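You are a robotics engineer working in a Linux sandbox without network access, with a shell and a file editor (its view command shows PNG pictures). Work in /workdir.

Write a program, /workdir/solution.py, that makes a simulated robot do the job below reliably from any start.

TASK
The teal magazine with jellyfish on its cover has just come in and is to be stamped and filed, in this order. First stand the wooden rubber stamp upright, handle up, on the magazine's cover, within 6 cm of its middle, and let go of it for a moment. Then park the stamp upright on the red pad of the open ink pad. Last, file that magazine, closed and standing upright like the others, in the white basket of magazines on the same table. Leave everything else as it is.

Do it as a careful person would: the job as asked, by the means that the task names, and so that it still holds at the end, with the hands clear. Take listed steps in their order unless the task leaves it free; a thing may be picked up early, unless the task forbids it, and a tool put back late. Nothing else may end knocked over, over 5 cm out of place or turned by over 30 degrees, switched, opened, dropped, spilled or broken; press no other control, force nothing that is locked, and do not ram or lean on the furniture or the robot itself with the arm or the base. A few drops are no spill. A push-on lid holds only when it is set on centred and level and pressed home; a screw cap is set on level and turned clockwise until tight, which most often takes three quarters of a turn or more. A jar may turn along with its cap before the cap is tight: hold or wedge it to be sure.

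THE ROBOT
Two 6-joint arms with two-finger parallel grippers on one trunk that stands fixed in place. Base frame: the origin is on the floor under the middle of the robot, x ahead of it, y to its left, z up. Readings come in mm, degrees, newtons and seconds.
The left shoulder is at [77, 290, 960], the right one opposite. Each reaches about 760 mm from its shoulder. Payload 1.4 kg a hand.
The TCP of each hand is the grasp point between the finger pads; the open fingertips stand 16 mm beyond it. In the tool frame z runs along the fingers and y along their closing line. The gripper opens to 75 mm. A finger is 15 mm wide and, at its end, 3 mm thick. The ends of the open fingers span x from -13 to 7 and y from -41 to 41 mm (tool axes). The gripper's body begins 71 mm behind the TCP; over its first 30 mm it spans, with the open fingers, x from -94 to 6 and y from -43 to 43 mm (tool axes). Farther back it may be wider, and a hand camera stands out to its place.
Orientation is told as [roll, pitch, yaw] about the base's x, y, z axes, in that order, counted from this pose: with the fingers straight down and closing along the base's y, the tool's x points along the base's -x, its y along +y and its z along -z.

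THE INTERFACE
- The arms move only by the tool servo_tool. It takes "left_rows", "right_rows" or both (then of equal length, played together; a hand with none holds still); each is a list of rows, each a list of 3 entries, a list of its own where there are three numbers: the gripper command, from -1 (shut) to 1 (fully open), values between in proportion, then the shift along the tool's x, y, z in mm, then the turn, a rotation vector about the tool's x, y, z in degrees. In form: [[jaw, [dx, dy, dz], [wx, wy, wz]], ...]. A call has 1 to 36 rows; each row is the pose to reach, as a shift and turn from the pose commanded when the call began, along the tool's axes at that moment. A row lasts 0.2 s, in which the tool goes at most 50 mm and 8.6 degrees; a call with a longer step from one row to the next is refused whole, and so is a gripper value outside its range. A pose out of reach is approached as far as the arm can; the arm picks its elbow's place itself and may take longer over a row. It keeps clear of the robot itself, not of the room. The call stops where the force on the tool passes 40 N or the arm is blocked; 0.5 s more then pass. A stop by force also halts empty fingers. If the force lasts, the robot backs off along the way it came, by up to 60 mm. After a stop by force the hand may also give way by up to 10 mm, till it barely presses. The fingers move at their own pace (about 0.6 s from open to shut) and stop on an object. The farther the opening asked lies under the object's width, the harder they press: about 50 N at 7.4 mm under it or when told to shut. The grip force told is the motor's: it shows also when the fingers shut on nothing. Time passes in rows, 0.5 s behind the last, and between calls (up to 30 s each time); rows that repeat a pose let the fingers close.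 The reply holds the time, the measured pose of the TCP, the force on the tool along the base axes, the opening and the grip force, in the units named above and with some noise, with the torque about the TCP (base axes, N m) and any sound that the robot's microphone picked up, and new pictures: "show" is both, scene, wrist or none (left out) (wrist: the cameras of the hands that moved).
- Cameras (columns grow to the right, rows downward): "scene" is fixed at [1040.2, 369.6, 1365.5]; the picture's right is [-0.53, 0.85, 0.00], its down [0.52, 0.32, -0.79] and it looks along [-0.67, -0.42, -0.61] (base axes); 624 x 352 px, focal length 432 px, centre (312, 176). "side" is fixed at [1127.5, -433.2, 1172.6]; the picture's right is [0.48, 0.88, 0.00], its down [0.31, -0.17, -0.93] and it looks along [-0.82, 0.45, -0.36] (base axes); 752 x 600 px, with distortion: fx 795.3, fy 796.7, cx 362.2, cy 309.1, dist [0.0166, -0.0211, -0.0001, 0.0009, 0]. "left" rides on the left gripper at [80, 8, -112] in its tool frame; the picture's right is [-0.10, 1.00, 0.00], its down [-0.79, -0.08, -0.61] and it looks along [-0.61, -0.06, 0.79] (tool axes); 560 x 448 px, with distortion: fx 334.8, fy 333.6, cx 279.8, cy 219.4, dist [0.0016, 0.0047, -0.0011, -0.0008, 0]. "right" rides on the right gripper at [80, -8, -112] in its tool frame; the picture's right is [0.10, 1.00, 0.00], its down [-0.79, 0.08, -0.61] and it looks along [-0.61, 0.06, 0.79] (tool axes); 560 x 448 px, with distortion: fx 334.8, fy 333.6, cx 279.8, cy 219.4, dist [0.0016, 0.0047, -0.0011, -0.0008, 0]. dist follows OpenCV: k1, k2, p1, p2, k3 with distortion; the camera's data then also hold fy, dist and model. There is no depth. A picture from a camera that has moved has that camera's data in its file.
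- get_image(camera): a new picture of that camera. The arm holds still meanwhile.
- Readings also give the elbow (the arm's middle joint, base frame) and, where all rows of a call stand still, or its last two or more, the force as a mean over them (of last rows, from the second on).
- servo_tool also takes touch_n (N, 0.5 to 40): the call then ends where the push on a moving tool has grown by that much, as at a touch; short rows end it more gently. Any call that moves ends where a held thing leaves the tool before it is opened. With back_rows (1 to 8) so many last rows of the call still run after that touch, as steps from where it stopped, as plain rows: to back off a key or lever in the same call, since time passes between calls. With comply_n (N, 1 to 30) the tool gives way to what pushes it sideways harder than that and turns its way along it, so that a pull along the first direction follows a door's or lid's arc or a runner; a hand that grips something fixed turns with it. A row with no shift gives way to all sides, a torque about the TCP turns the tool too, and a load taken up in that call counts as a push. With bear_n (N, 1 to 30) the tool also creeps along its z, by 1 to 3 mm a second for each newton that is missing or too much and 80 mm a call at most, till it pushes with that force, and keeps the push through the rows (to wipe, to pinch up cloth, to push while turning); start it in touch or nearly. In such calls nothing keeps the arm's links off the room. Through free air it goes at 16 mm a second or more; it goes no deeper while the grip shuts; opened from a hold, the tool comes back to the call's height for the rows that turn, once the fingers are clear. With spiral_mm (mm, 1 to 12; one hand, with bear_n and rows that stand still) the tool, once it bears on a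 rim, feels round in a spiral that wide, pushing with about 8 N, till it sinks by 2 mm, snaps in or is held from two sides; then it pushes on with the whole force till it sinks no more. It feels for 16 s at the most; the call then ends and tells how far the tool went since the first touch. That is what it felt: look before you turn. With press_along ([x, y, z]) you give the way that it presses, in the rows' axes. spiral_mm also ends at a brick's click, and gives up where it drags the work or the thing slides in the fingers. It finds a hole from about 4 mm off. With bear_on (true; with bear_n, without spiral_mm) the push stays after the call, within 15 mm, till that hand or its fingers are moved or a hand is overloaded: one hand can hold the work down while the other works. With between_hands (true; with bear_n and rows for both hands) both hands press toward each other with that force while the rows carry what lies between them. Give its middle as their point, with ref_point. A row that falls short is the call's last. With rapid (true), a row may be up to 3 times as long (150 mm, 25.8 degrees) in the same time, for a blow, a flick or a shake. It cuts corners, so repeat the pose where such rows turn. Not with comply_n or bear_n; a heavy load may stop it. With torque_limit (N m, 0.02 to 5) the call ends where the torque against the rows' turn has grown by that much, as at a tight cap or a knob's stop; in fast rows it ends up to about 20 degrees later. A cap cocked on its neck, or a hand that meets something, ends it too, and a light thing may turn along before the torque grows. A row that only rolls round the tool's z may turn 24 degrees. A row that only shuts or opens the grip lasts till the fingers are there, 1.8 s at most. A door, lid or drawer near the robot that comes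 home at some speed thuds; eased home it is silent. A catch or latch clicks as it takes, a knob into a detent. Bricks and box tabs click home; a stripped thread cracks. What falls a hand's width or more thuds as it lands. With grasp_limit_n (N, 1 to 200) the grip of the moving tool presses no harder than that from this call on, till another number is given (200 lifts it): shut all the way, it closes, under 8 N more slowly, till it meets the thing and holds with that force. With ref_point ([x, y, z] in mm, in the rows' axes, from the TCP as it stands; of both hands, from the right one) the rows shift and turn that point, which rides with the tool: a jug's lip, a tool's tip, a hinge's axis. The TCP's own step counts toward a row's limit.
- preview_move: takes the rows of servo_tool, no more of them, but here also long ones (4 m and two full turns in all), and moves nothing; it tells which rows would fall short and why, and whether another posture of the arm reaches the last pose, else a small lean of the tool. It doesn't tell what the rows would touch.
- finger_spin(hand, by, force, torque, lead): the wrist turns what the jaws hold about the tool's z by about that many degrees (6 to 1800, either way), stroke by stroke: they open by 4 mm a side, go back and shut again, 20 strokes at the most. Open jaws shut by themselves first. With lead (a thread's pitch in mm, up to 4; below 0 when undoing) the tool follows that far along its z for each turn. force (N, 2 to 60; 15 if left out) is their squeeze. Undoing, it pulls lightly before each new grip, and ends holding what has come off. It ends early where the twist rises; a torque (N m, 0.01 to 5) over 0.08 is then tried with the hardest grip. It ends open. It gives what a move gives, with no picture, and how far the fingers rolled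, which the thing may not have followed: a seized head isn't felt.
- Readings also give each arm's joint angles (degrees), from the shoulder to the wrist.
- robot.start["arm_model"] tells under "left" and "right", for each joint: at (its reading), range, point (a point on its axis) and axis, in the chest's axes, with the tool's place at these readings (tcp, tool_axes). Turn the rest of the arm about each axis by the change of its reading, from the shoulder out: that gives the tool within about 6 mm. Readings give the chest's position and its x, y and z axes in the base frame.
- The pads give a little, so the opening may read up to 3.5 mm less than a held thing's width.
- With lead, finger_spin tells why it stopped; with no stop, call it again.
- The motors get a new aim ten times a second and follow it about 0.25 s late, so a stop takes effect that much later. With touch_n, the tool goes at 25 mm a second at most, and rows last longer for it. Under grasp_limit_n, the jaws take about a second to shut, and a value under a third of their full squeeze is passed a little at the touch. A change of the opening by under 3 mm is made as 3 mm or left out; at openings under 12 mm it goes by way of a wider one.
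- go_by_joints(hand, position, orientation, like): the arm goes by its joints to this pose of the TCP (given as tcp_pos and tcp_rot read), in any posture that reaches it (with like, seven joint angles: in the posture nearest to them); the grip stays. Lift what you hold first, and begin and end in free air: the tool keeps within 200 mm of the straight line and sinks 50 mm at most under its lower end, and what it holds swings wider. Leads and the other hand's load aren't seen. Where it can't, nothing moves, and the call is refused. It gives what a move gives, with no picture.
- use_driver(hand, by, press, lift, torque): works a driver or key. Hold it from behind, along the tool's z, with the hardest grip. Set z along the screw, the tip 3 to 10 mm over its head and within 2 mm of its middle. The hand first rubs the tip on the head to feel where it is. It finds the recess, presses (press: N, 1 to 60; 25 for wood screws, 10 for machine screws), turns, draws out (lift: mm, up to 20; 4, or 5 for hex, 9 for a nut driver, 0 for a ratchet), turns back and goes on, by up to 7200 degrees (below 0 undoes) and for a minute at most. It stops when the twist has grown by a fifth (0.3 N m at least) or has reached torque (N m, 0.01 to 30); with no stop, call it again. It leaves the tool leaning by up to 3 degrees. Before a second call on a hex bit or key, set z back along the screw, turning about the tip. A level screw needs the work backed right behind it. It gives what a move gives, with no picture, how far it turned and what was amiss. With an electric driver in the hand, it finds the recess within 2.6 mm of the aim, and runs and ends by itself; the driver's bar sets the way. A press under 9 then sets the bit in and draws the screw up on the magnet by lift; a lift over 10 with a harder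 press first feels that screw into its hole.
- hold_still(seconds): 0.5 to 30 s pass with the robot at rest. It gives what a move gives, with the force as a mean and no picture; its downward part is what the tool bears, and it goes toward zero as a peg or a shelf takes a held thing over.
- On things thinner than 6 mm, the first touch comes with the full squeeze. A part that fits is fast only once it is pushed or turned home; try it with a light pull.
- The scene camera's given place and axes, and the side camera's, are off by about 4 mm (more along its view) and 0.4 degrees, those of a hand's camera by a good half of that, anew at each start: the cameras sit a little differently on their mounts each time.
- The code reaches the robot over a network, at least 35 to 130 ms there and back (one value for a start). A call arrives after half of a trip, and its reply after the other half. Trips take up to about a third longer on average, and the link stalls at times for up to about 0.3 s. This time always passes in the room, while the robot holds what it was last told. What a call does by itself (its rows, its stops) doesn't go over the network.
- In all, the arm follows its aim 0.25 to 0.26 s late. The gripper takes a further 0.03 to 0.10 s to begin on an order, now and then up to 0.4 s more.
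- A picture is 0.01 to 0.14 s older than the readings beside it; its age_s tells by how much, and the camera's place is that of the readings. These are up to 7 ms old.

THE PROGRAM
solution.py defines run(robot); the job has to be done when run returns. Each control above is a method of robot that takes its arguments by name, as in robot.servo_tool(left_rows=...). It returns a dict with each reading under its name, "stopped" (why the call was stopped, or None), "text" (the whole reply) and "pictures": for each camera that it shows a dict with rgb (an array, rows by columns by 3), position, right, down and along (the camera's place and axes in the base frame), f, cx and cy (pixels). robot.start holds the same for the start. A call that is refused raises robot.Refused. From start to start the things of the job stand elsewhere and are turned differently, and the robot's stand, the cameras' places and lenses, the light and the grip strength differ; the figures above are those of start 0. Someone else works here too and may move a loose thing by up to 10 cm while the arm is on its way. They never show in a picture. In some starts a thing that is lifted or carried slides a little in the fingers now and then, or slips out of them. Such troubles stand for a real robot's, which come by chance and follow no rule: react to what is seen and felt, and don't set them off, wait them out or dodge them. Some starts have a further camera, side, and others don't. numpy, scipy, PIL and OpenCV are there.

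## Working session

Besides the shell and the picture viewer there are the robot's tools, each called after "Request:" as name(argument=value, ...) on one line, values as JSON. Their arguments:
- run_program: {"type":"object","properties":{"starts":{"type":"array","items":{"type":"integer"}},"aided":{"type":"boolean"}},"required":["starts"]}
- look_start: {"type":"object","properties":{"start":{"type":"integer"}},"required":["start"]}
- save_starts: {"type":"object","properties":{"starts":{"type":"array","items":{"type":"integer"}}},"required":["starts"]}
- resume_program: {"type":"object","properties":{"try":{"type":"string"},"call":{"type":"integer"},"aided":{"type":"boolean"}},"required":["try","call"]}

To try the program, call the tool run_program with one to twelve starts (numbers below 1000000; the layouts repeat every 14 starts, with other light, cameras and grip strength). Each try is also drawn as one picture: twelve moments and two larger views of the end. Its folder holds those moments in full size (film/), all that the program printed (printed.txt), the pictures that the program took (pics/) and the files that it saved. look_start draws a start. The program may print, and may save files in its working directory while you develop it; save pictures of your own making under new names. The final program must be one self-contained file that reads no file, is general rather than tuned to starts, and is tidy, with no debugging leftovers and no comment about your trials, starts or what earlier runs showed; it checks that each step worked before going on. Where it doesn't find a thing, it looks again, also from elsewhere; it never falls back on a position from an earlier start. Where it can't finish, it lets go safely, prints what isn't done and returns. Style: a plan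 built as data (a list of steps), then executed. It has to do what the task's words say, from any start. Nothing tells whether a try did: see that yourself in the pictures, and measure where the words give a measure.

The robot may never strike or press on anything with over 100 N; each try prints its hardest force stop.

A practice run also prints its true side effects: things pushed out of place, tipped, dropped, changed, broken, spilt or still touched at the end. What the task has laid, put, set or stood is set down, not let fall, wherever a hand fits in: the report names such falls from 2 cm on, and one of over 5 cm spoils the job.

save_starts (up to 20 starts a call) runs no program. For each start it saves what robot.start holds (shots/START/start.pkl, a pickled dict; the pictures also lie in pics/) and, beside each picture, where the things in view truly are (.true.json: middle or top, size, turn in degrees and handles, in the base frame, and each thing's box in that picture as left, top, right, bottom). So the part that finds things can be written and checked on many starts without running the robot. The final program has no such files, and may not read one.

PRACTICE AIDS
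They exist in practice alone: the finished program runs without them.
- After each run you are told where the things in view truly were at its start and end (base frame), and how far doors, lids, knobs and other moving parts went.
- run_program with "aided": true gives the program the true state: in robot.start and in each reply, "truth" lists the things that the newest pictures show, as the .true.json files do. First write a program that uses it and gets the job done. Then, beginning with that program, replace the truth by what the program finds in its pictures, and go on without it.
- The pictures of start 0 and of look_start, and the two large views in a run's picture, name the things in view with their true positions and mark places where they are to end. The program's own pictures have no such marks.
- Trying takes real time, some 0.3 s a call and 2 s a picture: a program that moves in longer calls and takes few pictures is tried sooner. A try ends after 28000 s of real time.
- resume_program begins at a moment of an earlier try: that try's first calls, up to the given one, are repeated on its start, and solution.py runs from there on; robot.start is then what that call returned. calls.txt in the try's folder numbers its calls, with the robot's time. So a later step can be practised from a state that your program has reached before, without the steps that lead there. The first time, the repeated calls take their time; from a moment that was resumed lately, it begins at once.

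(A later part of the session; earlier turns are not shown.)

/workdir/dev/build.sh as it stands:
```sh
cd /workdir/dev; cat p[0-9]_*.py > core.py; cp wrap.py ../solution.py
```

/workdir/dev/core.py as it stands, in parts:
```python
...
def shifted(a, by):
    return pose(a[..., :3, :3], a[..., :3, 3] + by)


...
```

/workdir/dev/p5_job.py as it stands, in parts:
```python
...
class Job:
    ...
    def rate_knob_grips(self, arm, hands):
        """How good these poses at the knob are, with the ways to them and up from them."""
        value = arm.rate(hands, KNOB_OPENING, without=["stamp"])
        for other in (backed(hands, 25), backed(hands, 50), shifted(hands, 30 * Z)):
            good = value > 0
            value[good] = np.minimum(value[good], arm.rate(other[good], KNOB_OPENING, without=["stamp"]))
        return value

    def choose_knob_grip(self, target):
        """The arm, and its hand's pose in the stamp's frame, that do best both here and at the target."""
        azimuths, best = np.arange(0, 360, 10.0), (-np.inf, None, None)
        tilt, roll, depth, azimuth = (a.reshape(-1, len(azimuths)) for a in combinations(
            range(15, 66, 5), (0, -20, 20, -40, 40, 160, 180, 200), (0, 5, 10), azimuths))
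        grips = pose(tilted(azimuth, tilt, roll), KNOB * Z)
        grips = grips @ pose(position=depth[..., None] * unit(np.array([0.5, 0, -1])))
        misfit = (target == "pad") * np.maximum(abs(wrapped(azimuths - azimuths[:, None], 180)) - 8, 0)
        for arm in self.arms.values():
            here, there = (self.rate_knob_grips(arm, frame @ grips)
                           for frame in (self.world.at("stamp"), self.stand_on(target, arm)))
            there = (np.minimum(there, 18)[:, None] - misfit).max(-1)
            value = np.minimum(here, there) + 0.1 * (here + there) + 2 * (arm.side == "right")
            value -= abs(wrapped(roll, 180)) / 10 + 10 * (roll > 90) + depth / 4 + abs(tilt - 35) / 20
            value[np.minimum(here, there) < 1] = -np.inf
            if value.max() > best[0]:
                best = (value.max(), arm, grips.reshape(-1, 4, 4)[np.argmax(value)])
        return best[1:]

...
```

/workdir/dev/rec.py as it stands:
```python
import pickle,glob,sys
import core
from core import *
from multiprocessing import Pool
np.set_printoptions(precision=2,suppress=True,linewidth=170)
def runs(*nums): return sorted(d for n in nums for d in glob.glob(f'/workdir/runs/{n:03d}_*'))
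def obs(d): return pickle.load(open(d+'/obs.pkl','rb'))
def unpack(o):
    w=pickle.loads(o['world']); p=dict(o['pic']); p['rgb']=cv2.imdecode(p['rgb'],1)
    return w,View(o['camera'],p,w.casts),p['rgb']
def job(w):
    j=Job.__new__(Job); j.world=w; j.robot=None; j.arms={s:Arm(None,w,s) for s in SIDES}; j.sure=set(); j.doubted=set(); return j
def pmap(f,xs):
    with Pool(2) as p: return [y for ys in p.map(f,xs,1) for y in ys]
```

```bash
cd /workdir && cat dev/wrap.py dev/t32.py dev/res.py dev/t10.py dev/brief.sh dev/show.py; ls runs
```

```text
# development wrapper: logs calls and observations of dev/core.py, injects faults listed in dev/inject.py
import sys,pickle,time,traceback,os
sys.path.insert(0,'/workdir/dev')
import core
from core import *
import dv
LOG=open('log.txt','w'); OBS=[]; CALLS=[]; S=dict(call=0,truth={},pics={},t=0,job=None,phase='',n=0)
def say(*a): print(f"[{S['call']:3d} {S['t']:5.1f}]",*a,file=LOG,flush=True)
def r1(x): return np.round(np.asarray(x,float),1).tolist()
def pop_injection():
    import fcntl
    with open('/workdir/dev/inject.txt','a+') as f:
        fcntl.flock(f,fcntl.LOCK_EX); f.seek(0); L=f.read().split('\n')
        f.seek(0); f.truncate(); f.write('\n'.join(L[1:]))
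    return eval(L[0]) if L and L[0].strip() else []
INJ=pop_injection(); say('inject',INJ)
def due(kind):
    for i in INJ:
        if i[0]==kind and i[1]==S['phase'] and i[2]==S['n']: INJ.remove(i); say('INJECT',i); return i
def displace():      # ('move',phase,0,name,dx,dy,yaw,blind looks): the estimate is displaced
    while (i:=due('move')):
        w=S['job'].world; w.anchor[i[3]]=nudged(w.anchor[i[3]],np.array([i[4],i[5],0,0,0,i[6]],float)); S['blind']=i[7]
_confirm=Job.confirm
def confirm(self,*a):
    if S.get('blind'): S['blind']-=1; return
    _confirm(self,*a)
Job.confirm=confirm
_let_go=Job.let_go
def let_go(self,arm,*a):      # ('topple',phase,None,angle): the hand leans the stamp sideways before it opens
    n=S['n']; S['n']=None; i=due('topple'); S['n']=n
    if i:
        ax=self.world.at('stamp')[:3,0]; ax=ax*np.sign(ax[0]); h=arm.hand
        arm.glide(nudged(h,np.r_[0,0,3,i[3]*ax])); _let_go(self,arm,70,*a[1:]); arm.glide(shifted(h,40*Z)); return
    _let_go(self,arm,*a)
Job.let_go=let_go
_skew=Job.choose_skew
def choose_skew(self,arm):      # ('noskew',phase,0): forces put_back once
    return None if due('noskew') else _skew(self,arm)
Job.choose_skew=choose_skew
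def take_truth(rep):
    S['truth']={}
    for t in rep.get('truth') or []:
        if t['name']=='rubber stamp': S['truth']['stamp']=t
        if t['name']=='ink pad' and 'top' in t: S['truth']['pad']=t
        if t['name']=='magazine' and t.get('centre') and (t['centre'][1]<150 or 'mag' in S and norm(np.array(t['centre'])-S['mag'])<14): S['truth']['magazine']=t
    S['raw']=rep.get('truth')
class Proxy:
    def __init__(s,robot): s._r=robot; s.start=robot.start; s.Refused=robot.Refused; take_truth(robot.start); S['pics'].update(robot.start['pictures'])
    def __getattr__(s,name):
        def f(**k):
            if name=='servo_tool':
                S['n']+=1; side='left' if 'left_rows' in k else 'right'
                i=due('drop')      # ('drop',phase,n,share,opening): fingers open for a moment
                if i:
                    rows=k[side+'_rows']; a=int(i[3]*len(rows)); r=[[x[0],x[1],x[2]] for x in rows[:a+1]]
                    k={**k,side+'_rows':(r+[[jaw_for(i[4]),r[-1][1],r[-1][2]]]*4+[[-1,r[-1][1],r[-1][2]]]*5)[:36]}
                if due('refuse'): raise s.Refused('injected')
            rep=getattr(s._r,name)(**k); S['call']+=1; S['t']=rep.get('t',S['t'])
            if rep.get('pictures'): S['pics'].update(rep['pictures']); take_truth(rep)
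            if name!='get_image':
                side='left' if 'left_rows' in k else 'right'; rows=k.get(side+'_rows',[[0]])
                CALLS.append(dict(side=side,k=k,q=rep.get(side+'_joint angles'),pos=rep.get(side+'_tcp_pos'),rot=rep.get(side+'_tcp_rot'),F=rep.get(side+'_force'),stopped=rep['stopped'],t=S['t'],call=S['call'],text=rep['text'] if rep['stopped'] else ''))
                snd=[l for l in rep['text'].split('\n') if 'sound' in l.lower() or 'heard' in l.lower()]
                say(f"  #{S['n']}",side[0],len(rows),'rows',r1(rep.get(side+'_tcp_pos',0)),'w',rep.get(side+'_width'),'g',rep.get(side+'_grip_force'),'F',rep.get(side+'_force'),rep['stopped'] or '',*snd)
            return rep
        return f
def patch(cls,name,after=None,show=True,phase=False):
    old=getattr(cls,name)
    @functools.wraps(old)
    def f(self,*a,**k):
        words=[x for x in a if isinstance(x,str)]
        if cls is Job: S['job']=self
        if show: say(name,*words)
        if phase: S['phase']=' '.join([name]+words); S['n']=0; displace()
        if name=='choose_edge_grip': S['phase']='edge'; S['n']=0; displace()
        t0=time.process_time(); r=old(self,*a,**k)
        if after: after(self,r,time.process_time()-t0,*a)
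        return r
    setattr(cls,name,f); return f
_study=Job.study
def study(self,view,wanted,anywhere=False,settled=()):
    w=self.world; pic=S['pics'][view.camera]
    if 'magazine' in w.anchor: S['mag']=w.at('magazine')[:3,3]
    rec=dict(world=pickle.dumps(w),camera=view.camera,wanted=list(wanted),anywhere=anywhere,pic={**pic,'rgb':cv2.imencode('.png',pic['rgb'])[1]},truth=S['raw'],call=S['call'])
    seen,missing=_study(self,view,wanted,anywhere,settled); OBS.append(rec); o=[]
    for n in w.anchor:
        m=w.marks(view,n); x=''
        if len(m.points): off,f=w.edges(view,m,3); x=f'{len(f)}/{np.mean(f&(abs(off)<2*np.hypot(.7,.5*m.scale))):.2f}'
        t=S['truth'].get(n); e=''
        if t and n in seen:
            c=place(w.at(n),np.array([[0,0,dict(stamp=39,pad=14,magazine=-1.5)[n]]]))[0]; e=str(np.round(c-np.array(t.get('centre') or t.get('top'))).astype(int).tolist()).replace(' ','')
            if n=='stamp' and (t['tilt'] or lean(w.at(n))>1): e+=f"tilt{lean(w.at(n)):.0f}/{t['tilt']}"
        if x or n in seen: o.append(f"{n[:3]}{'+' if n in seen else '!' if n in missing else '-'}{x}{e}")
    say(f'OBS{len(OBS)-1}',view.camera,' '.join(o))
    cv2.imwrite(f'obs{len(OBS)-1:02d}.jpg',dv.overlay(w,view,pic['rgb']))
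    return seen,missing
Job.study=study
for n in ('survey','take_stamp','set_stamp','take_magazine','file_magazine','clear_hands'): patch(Job,n,phase=True)
for n in ('locate','recover','put_back'): patch(Job,n)
patch(Job,'seek',lambda s,r,dt,v,n,a=False: say('  SEEK',v.camera,n,'anywhere'*a,r,r and r1(s.world.at(n)[:3,3]),r and round(float(lean(s.world.at(n)))),f'{dt:.0f}s'),False)
for n in ('choose_knob_grip','choose_edge_grip'):
    patch(Job,n,lambda s,r,dt,*a: say('   choose_->',*[x.side if isinstance(x,Arm) else (r1(x[:3,3]),r1(x[:3,2]*10),r1(x[:3,1]*10)) if np.ndim(x)==2 else x for x in r],f'{dt:.0f}s'))
patch(Job,'choose_skew',lambda s,r,dt,*a: r!=0 and r!=S.get('skew') and (say('  skew',r),S.update(skew=r)),False)
patch(Arm,'route',lambda s,r,dt,*a: say('  route',s.side,f'room {s.clearance(r,s.opening,s.load()).min():.0f} {dt:.0f}s'),False)
patch(Arm,'settle',lambda s,r,dt,t,*a: say('  settled',r1(between(t,s.hand))),False)
def relink(x): return (getattr(Job,x[0].__name__),*x[1:])
core.PLAN[:]=[s._replace(actions=[relink(a) for a in s.actions],check=relink(s.check)) for s in core.PLAN]
def _print(*a): say('PRINT',*a); print(*a)
core.print=_print
def run(robot):
    try: core.run(Proxy(robot)); say('END')
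    except Exception: say(traceback.format_exc()); print(traceback.format_exc()[-400:])
    finally: pickle.dump(OBS,open('obs.pkl','wb')); pickle.dump(({k:v for k,v in robot.start.items() if k!='pictures'},CALLS),open('calls.pkl','wb'))
# grips for normal and fallen stamps
from dv import *
import rec,t4
def desc(arm,g,w):
    if not arm: return 'none'
    h=w.at('stamp')@g; v=rec.job(w).rate_knob_grips(arm,h[None])[0]
    return f"{arm.side[0]} az{heading(h[:3,2]):4.0f} tilt{180-lean(h):3.0f} rel{180-lean(g):3.0f} ybank{h[2,1]:5.1f} camup{h[2,0]:5.1f} dep{norm(g[:3,3]-KNOB*Z):3.0f} v{v:3.0f}"
def f(s):
    st=load(s); w=t4.true_world(st,truth(s)); j=rec.job(w); out=[]
    if MODE=='n':
        a=desc(*j.choose_knob_grip('magazine'),w)
        w.put('stamp',j.stand_on('magazine',j.arms['right']),spread(1,1))
        return [f'{s:2d} {a} | '+desc(*j.choose_knob_grip('pad'),w)]
    r=np.random.default_rng(s)
    for where in ('table','magazine'):
        while True:
            p=np.array([r.uniform(310,450),r.uniform(-350,130),0]) if where=='table' else w.at('magazine')[:3,3]*[1,1,0]+[r.uniform(-70,20),r.uniform(-80,80),0]
            k=1+(r.random()<.25); P=pose(turn(Z,r.uniform(0,360)),p+w.support(p[None])*Z)@SHAPES['stamp'].rests[k][0]
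            b=carried(P,stamp_balls())
            if where=='magazine' or (w.distance(b[:,:3],['stamp'])-b[:,3]).min()>0: break
        w.put('stamp',P,spread(1,1)); a=j.choose_knob_grip('pad' if where=='magazine' else 'magazine')
        out.append(f'{s:2d} {where[:3]} k{k} {p[:2].round()} axis {heading(P[:3,2]):4.0f}: '+desc(*a,w)+(' | table '+desc(*j.choose_knob_grip('table'),w) if not a[0] else ''))
    return out
MODE=sys.argv[1]
print('\n'.join(rec.pmap(f,list(map(int,sys.argv[2:])))))
# res.py RUN : outcome lines from the logs
import sys,glob,re
for n in sys.argv[1:]:
  for d in sorted(glob.glob(f'/workdir/runs/{int(n):03d}_*')):
    L=open(d+'/log.txt').read().split('\n'); print('==',d[14:],L[-2][:60])
    for l in L:
        if re.search('PRINT|INJECT|skew|put_back|Error|sound|heard|stop|SEEK .* False',l) : print('  ',l[:170].replace('Trouble in trying to',''))
from dv import *
import rec
def f(s):
    st=load(s); T=truth(s); t0=time.time(); w=World(st); j=rec.job(w); out=[]
    for cam in ('scene','right','left'):
        seen,missing=j.study(w.view(cam,st),SHAPES.keys()-j.sure)
        out.append(' '.join(x[:2] for x in sorted(seen))+''.join(' -'+x[:2] for x in missing))
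    return [f'{s:6d} {errs(w,T)} L{lean(w.at("stamp")) if "stamp" in w.anchor else -1:.0f} {len(out[0].split())} {out[1]} / {out[2]} {time.time()-t0:.0f}s']
print('\n'.join(rec.pmap(f,list(map(int,sys.argv[1:])))))
# brief.sh RUN START : log without the plain motion lines
d=$(ls -d /workdir/runs/$(printf %03d $1)_start${2:-*}); for x in $d; do echo "== $x"; grep -v -E 'rows .*\] *$|route|choose_|settled' $x/log.txt | sed 's/, /,/g' | cut -c1-${W:-150}; done
import sys,glob
from dv import *
d=glob.glob(f'/workdir/runs/{int(sys.argv[1]):03d}_start{sys.argv[2]}')[0]
ims=[]
for a in sys.argv[3:]:
    I=cv2.imread(f'{d}/obs{int(a):02d}.jpg'); 
    if I.shape[1]>560: I=cv2.resize(I,(560,316))
    I=I[:370].copy(); cv2.putText(I,a,(5,20),0,.7,(255,255,255),2); ims.append(I)
sheet(ims,2)
003_start3
004_start3
005_start0
006_start1
006_start5
007_start2
007_start4
007_start6
007_start7
007_start8
007_start9
008_start10
008_start11
008_start12
008_start13
008_start14
008_start15
008_start16
008_start17
008_start18
008_start19
008_start20
008_start21
009_start10
009_start12
009_start17
009_start26
010_start28
010_start30
010_start31
010_start32
011_start34
011_start36
```

```bash
cd /workdir/dev && export OPENBLAS_NUM_THREADS=1 && time python3 t32.py n 0 1 2 3 4 5 6 7 8 9 10 11 12 13
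```

```text
 0 r az  68 tilt 35 rel 35 ybank  0.0 camup -0.6 dep  0 v 25 | r az   0 tilt 35 rel 35 ybank  0.0 camup -0.6 dep  0 v 25
 1 r az -21 tilt 25 rel 25 ybank  0.0 camup  0.4 dep  0 v 18 | r az   0 tilt 35 rel 35 ybank  0.0 camup -0.6 dep  0 v 25
 2 r az  58 tilt 35 rel 35 ybank  0.0 camup -0.6 dep  0 v 25 | r az   0 tilt 35 rel 35 ybank  0.0 camup -0.6 dep  0 v 25
 3 r az 143 tilt 20 rel 20 ybank  0.0 camup -0.3 dep  0 v 25 | r az   0 tilt 35 rel 35 ybank  0.0 camup -0.6 dep  0 v 25
 4 r az -30 tilt 35 rel 35 ybank  0.0 camup -0.6 dep  0 v 22 | r az   0 tilt 35 rel 35 ybank  0.0 camup -0.6 dep  0 v 25
 5 l az -32 tilt 35 rel 35 ybank  0.0 camup -0.6 dep 10 v 16 | r az -10 tilt 45 rel 45 ybank  0.0 camup -0.7 dep 10 v 25
 6 r az 147 tilt 15 rel 15 ybank  0.0 camup -0.3 dep  0 v 19 | r az   0 tilt 35 rel 35 ybank  0.0 camup -0.6 dep  0 v 25
 7 r az -23 tilt 35 rel 35 ybank  0.0 camup -0.6 dep  0 v 17 | r az   0 tilt 35 rel 35 ybank  0.0 camup -0.6 dep  0 v 25
 8 r az  72 tilt 35 rel 35 ybank  0.0 camup -0.6 dep  0 v 22 | r az   0 tilt 35 rel 35 ybank  0.0 camup -0.6 dep  0 v 25
 9 r az  17 tilt 30 rel 30 ybank  0.0 camup -0.5 dep  0 v 23 | r az   0 tilt 35 rel 35 ybank  0.0 camup -0.6 dep  0 v 25
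10 r az  84 tilt 25 rel 25 ybank -0.1 camup -0.4 dep 10 v 17 | r az   0 tilt 35 rel 35 ybank  0.0 camup -0.6 dep  0 v 25
11 r az  17 tilt 35 rel 35 ybank  0.0 camup -0.6 dep  0 v 25 | r az   0 tilt 40 rel 40 ybank  0.0 camup -0.6 dep  0 v 25
12 r az  16 tilt 35 rel 35 ybank  0.2 camup -0.5 dep 10 v 17 | r az   0 tilt 40 rel 40 ybank  0.0 camup -0.6 dep  0 v 25
13 r az  24 tilt 35 rel 35 ybank  0.0 camup -0.6 dep  0 v 23 | r az   0 tilt 35 rel 35 ybank  0.0 camup -0.6 dep  0 v 25
real	2m28.531s
user	4m36.353s
sys	0m4.785s
```

```bash
cd /workdir/dev && export OPENBLAS_NUM_THREADS=1 && python3 - <<'E'
s=open('p5_job.py').read()
s=s.replace("range(15, 66, 5), (0, -20, 20, -40, 40, 160, 180, 200)","range(25, 66, 5), (0, -20, 20, -40, 40, 160, 180, 200)")
s=s.replace("depth / 4 + abs(tilt - 35) / 20","depth / 4 + abs(tilt - 35) / 10")
s=s.replace("shifted(hands, 30 * Z)):","shifted(hands, 40 * Z)):")
open('p5_job.py','w').write(s)
E
sh build.sh; time python3 t32.py n 0 1 2 3 4 5 6 7 8 9 10 11 12 13
```

```text
 0 r az  68 tilt 35 rel 35 ybank  0.0 camup -0.6 dep  0 v 25 | r az   0 tilt 35 rel 35 ybank  0.0 camup -0.6 dep  0 v 25
 1 r az  29 tilt 45 rel 45 ybank -0.5 camup -0.5 dep 10 v 11 | r az   0 tilt 35 rel 35 ybank  0.0 camup -0.6 dep  0 v 25
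 2 r az  58 tilt 35 rel 35 ybank  0.0 camup -0.6 dep  0 v 25 | r az   0 tilt 35 rel 35 ybank  0.0 camup -0.6 dep  0 v 25
 3 r az -47 tilt 30 rel 30 ybank  0.0 camup -0.5 dep  0 v 18 | r az   0 tilt 35 rel 35 ybank  0.0 camup -0.6 dep  0 v 25
 4 r az -30 tilt 35 rel 35 ybank  0.0 camup -0.6 dep  0 v 22 | r az   0 tilt 35 rel 35 ybank  0.0 camup -0.6 dep  0 v 25
 5 l az -22 tilt 50 rel 50 ybank  0.3 camup -0.7 dep 10 v 19 | r az -10 tilt 45 rel 45 ybank  0.0 camup -0.7 dep  5 v 25
 6 l az -53 tilt 40 rel 40 ybank  0.0 camup -0.6 dep 10 v 19 | r az   0 tilt 35 rel 35 ybank  0.0 camup -0.6 dep  0 v 25
 7 r az -23 tilt 35 rel 35 ybank  0.0 camup -0.6 dep  0 v 17 | r az   0 tilt 35 rel 35 ybank  0.0 camup -0.6 dep  0 v 25
 8 r az  72 tilt 35 rel 35 ybank  0.0 camup -0.6 dep  0 v 22 | r az   0 tilt 35 rel 35 ybank  0.0 camup -0.6 dep  0 v 25
 9 r az  27 tilt 35 rel 35 ybank  0.0 camup -0.6 dep  0 v 20 | r az   0 tilt 35 rel 35 ybank  0.0 camup -0.6 dep  0 v 25
10 r az  84 tilt 25 rel 25 ybank -0.1 camup -0.4 dep 10 v 17 | r az   0 tilt 35 rel 35 ybank  0.0 camup -0.6 dep  0 v 25
11 r az  27 tilt 40 rel 40 ybank  0.0 camup -0.6 dep  0 v 25 | r az  10 tilt 40 rel 40 ybank  0.0 camup -0.6 dep  0 v 25
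12 r az  16 tilt 35 rel 35 ybank  0.2 camup -0.5 dep 10 v 17 | r az  10 tilt 40 rel 40 ybank  0.0 camup -0.6 dep  0 v 25
13 r az  24 tilt 35 rel 35 ybank  0.0 camup -0.6 dep  0 v 23 | r az   0 tilt 35 rel 35 ybank  0.0 camup -0.6 dep  0 v 25
real	2m2.537s
user	3m48.848s
sys	0m3.202s
```

```bash
cd /workdir/dev && export OPENBLAS_NUM_THREADS=1 && time timeout 560 python3 t10.py 0 1 2 3 4 5 6 7 8 9 10 11 12 13 14 15 16 17 18 19 20 21 22 23 24 25 26 27 1000 1001 54321 777777 999999 31337
```

```text
     0 mag   -9  -6  0 -0.4|bas   -7  -7  1 -0.4|tra   -8  -8  1 -0.3|pad  -11  -6  0 -0.0|sta   -7  -5  1  1.7 L0 5 ba ma pa st tr / ba ma st tr 6s
     1 mag    1  -4  0  0.2|bas   -1  -4  1  0.0|tra    1  -4  1  0.5|pad    0  -4  1  0.3|sta    1  -5  1  0.5 L0 5 ba ma pa st tr / ba ma st tr 6s
     2 mag    6  -1 -2 -0.0|bas    5   0 -1 -0.2|tra    6  -0 -1  0.8|pad    6  -1 -2  0.1|sta    5  -2 -2  0.1 L0 5 ba ma pa st tr / ba ma st tr 6s
     3 mag    3   1  1 -0.2|bas    2   3  1 -0.5|tra    3   1  2 -0.3|pad    1   2  1  0.5|sta    3   2  1 -4.7 L0 5 ba ma pa st tr / ba ma pa st tr 6s
     4 mag    0  -6  0 -0.0|bas   -1  -6  0 -0.1|tra    1  -6  1  0.3|pad   -1  -7  0  0.2|sta    0  -6  0  2.3 L0 5 ba ma pa st tr / ba ma st tr 6s
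     5 mag   -6   2 -1  0.8|bas   -8   2 -1  0.3|tra   -5   2 -1  1.4|pad   -6   0 -1  0.9|sta   -8  -1 -1 -0.8 L0 5 ba ma pa tr / ba ma st tr 6s
     6 mag   -7  -1 -1  0.5|bas  -11   2 -0  0.5|tra   -7  -2  0  0.7|pad   -5  -2 -0  1.0|sta   -7  -3 -0  1.0 L0 4 ma pa st tr -ba / ba ma st tr 9s
     7 mag    1  -1 -1  0.4|bas   -2   0 -1  0.4|tra    0  -2 -1  0.3|pad   -1  -1 -1  0.6|sta   -1  -1 -1  1.0 L0 5 ba ma pa st tr / ba ma pa st tr 6s
     8 mag    2   0  0  0.3|bas   -1   2  1  0.5|tra    2  -0  1  0.6|pad    3  -0  1  1.3|sta    0  -1  1  1.1 L0 5 ba ma pa st tr / ba ma st tr 6s
     9 mag    2   1  1  0.2|bas   -1   1  1  0.6|tra    3  -1  1  0.1|pad    3   1  1  0.4|sta    1  -0  1  3.9 L0 5 ba ma pa st tr / ba ma st tr 6s
    10 mag    7  -7 -1  0.6|bas    2  -6 -1  1.0|tra    6  -7 -0  0.7|pad    7  -8 -1  1.0|sta    4  -7 -1  2.5 L0 5 ba ma pa st tr / ba 6s
    11 mag    5  -4 -0  0.1|bas    2  -2 -0  0.6|tra    8  -7 -0 -0.4|pad    4  -6 -0  0.3|sta    4  -5 -0  0.5 L0 5 ba ma pa st tr / ba ma st tr 7s
    12 mag   -1   6  0 -0.0|bas   -1   7  0 -0.4|tra   -0   6  1  0.8|pad   -2   6  0  0.5|sta   -1   4  0  0.4 L0 4 ba ma pa st tr / ba ma pa st tr 8s
    13 mag   -5   2 -1 -0.1|bas   -6   5 -0  0.1|tra   -4   2 -0  0.1|pad   -7   4 -0  0.0|sta   -5   3 -0  1.0 L0 5 ba ma pa st tr / ba ma st tr 6s
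    14 mag   -1  -1 -0  0.2|bas   -3  -1  0  0.4|tra   -1  -1  0  1.3|pad    1  -1  0  0.2|sta   -2  -1  0  0.9 L0 5 ba ma pa st tr / ba ma st tr 6s
    15 mag   -0  -1 -0  0.2|bas   -0   1  0  0.2|tra    1  -1  0  0.2|pad    0   0  0  0.1|sta    1  -1  0 -0.3 L0 5 ba ma pa st tr / ba ma st tr 6s
    16 mag    2   4  1 -0.0|bas    0   6  1  0.5|tra    2   4  1  0.7|pad    2   4  1 -0.2|sta    1   4  1  0.2 L0 5 ba ma pa st tr / ba ma st tr 6s
    17 mag    3   1 -0 -0.0|bas    1   3  0  0.2|tra    2   1  0  0.0|pad    2   1  0  0.8|sta    2   2  0 -3.5 L0 5 ba ma pa st tr / ba ma st tr 6s
    18 mag    2   4 -0  0.3|bas   -0   5 -0  0.2|tra    2   4  0  1.2|pad    3   4 -0  0.5|sta    1   3 -0  1.0 L0 5 ba ma pa st tr / ba ma st tr 6s
    19 mag   -6   7 -1  0.4|bas  -10   9 -0  0.4|tra   -6   5 -0  0.7|pad   -7   5 -0  1.5|sta   -9   5 -0 -0.3 L0 5 ma pa st tr -ba / ba ma pa st tr 10s
    20 mag   -0  -0  0  0.1|bas   -3   1  1  0.4|tra    1  -1  1  0.2|pad   -0  -0  1  0.3|sta   -1  -1  1  2.4 L0 5 ma pa st tr -ba / ba ma st tr 8s
    21 mag   -4   7 -3  0.6|bas   -8   7 -2  0.6|tra   -4   5 -2  0.1|pad   -5   6 -2  0.6|sta   -6   6 -2  1.2 L0 5 ba ma pa st tr / ba ma pa st tr 7s
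    22 mag   -4  -1 -1 -0.0|bas   -6  -1 -1  0.2|tra   -7  -9 -1 -5.1|pad   -5  -0 -1  0.8|sta   -4  -2 -0  1.0 L0 5 ba ma pa st tr / ba ma st -tr 7s
    23 mag    3  -0 -1 -0.1|bas    1   2 -1  0.0|tra    1  -0  0  0.7|pad    1  -0 -1  0.4|sta    1   1 -1  0.7 L0 5 ba ma pa st tr / ba ma st tr 6s
    24 mag    0  -5 -0  0.3|bas   -3  -5  0  0.2|tra    0  -7  0  0.7|pad    0  -6 -0  0.8|sta   -2  -6  0  2.3 L0 5 ba ma pa st tr / ba ma st tr 6s
    25 mag   -4  -2  0  0.2|bas   -7   1  1  0.3|tra   -3  -5  1 -1.1|pad   -3  -3  1  1.0|sta   -6  -3  1 -0.0 L0 5 ba ma pa st tr / ba ma st tr 6s
    26 mag   -6  -4 -1 -0.1|bas   -6  -2 -1 -0.0|tra   -6  -5 -0  0.1|pad   -8  -5 -1  0.6|sta   -7  -5 -1 -0.5 L0 5 ba ma pa st tr / ba ma pa st tr 6s
    27 mag    4   0 -1 -0.2|bas    2   1 -1  0.1|tra    5  -0 -0 -0.4|pad    1   3 -1 -0.1|sta    4   1 -1  0.3 L0 5 ma pa st tr -ba / ba ma st tr 7s
  1000 mag   -1  -6 -1  0.4|bas   -4  -5 -0  0.5|tra   -0  -6 -0  0.6|pad    1  -6 -1  0.6|sta   -0  -7 -1 -0.6 L0 5 ba ma pa st tr / ba ma st tr 6s
  1001 mag    3   0  0  0.9|bas   -3   1  1  1.3|tra    3  -2  1  0.1|pad    3  -0  1  1.6|sta   -0  -0  1  1.5 L0 5 ba ma pa st tr / ba ma st 6s
 54321 mag    2  -3  1 -0.3|bas    1  -0  1  0.1|tra    3  -2  2  0.5|pad    1  -2  1 -0.1|sta    2  -3  1  1.2 L0 5 ma pa st tr / ba ma st tr 7s
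777777 mag    1  -1  0  0.4|bas   -2  -0  1  0.8|tra    0  -2  1  0.4|pad   -1  -1  1  0.7|sta   -1  -2  1  1.5 L0 5 ba ma pa st tr / ba ma pa st tr 7s
999999 mag    1  -1 -0  0.3|bas   -2   0  0  0.4|tra    1  -2  0 -0.0|pad   -1  -1  0  0.7|sta   -1  -1  0  1.0 L0 5 ba ma pa st tr / ba ma pa st tr 6s
 31337 mag    1  -2 -1 -0.1|bas    1   0 -1  0.3|tra    2  -2 -1  0.7|pad   -1  -3 -1  1.1|sta    1  -2 -1 -1.7 L0 5 ba ma pa tr / ba ma pa st tr 6s
real	1m53.950s
user	3m34.246s
sys	0m3.392s
```

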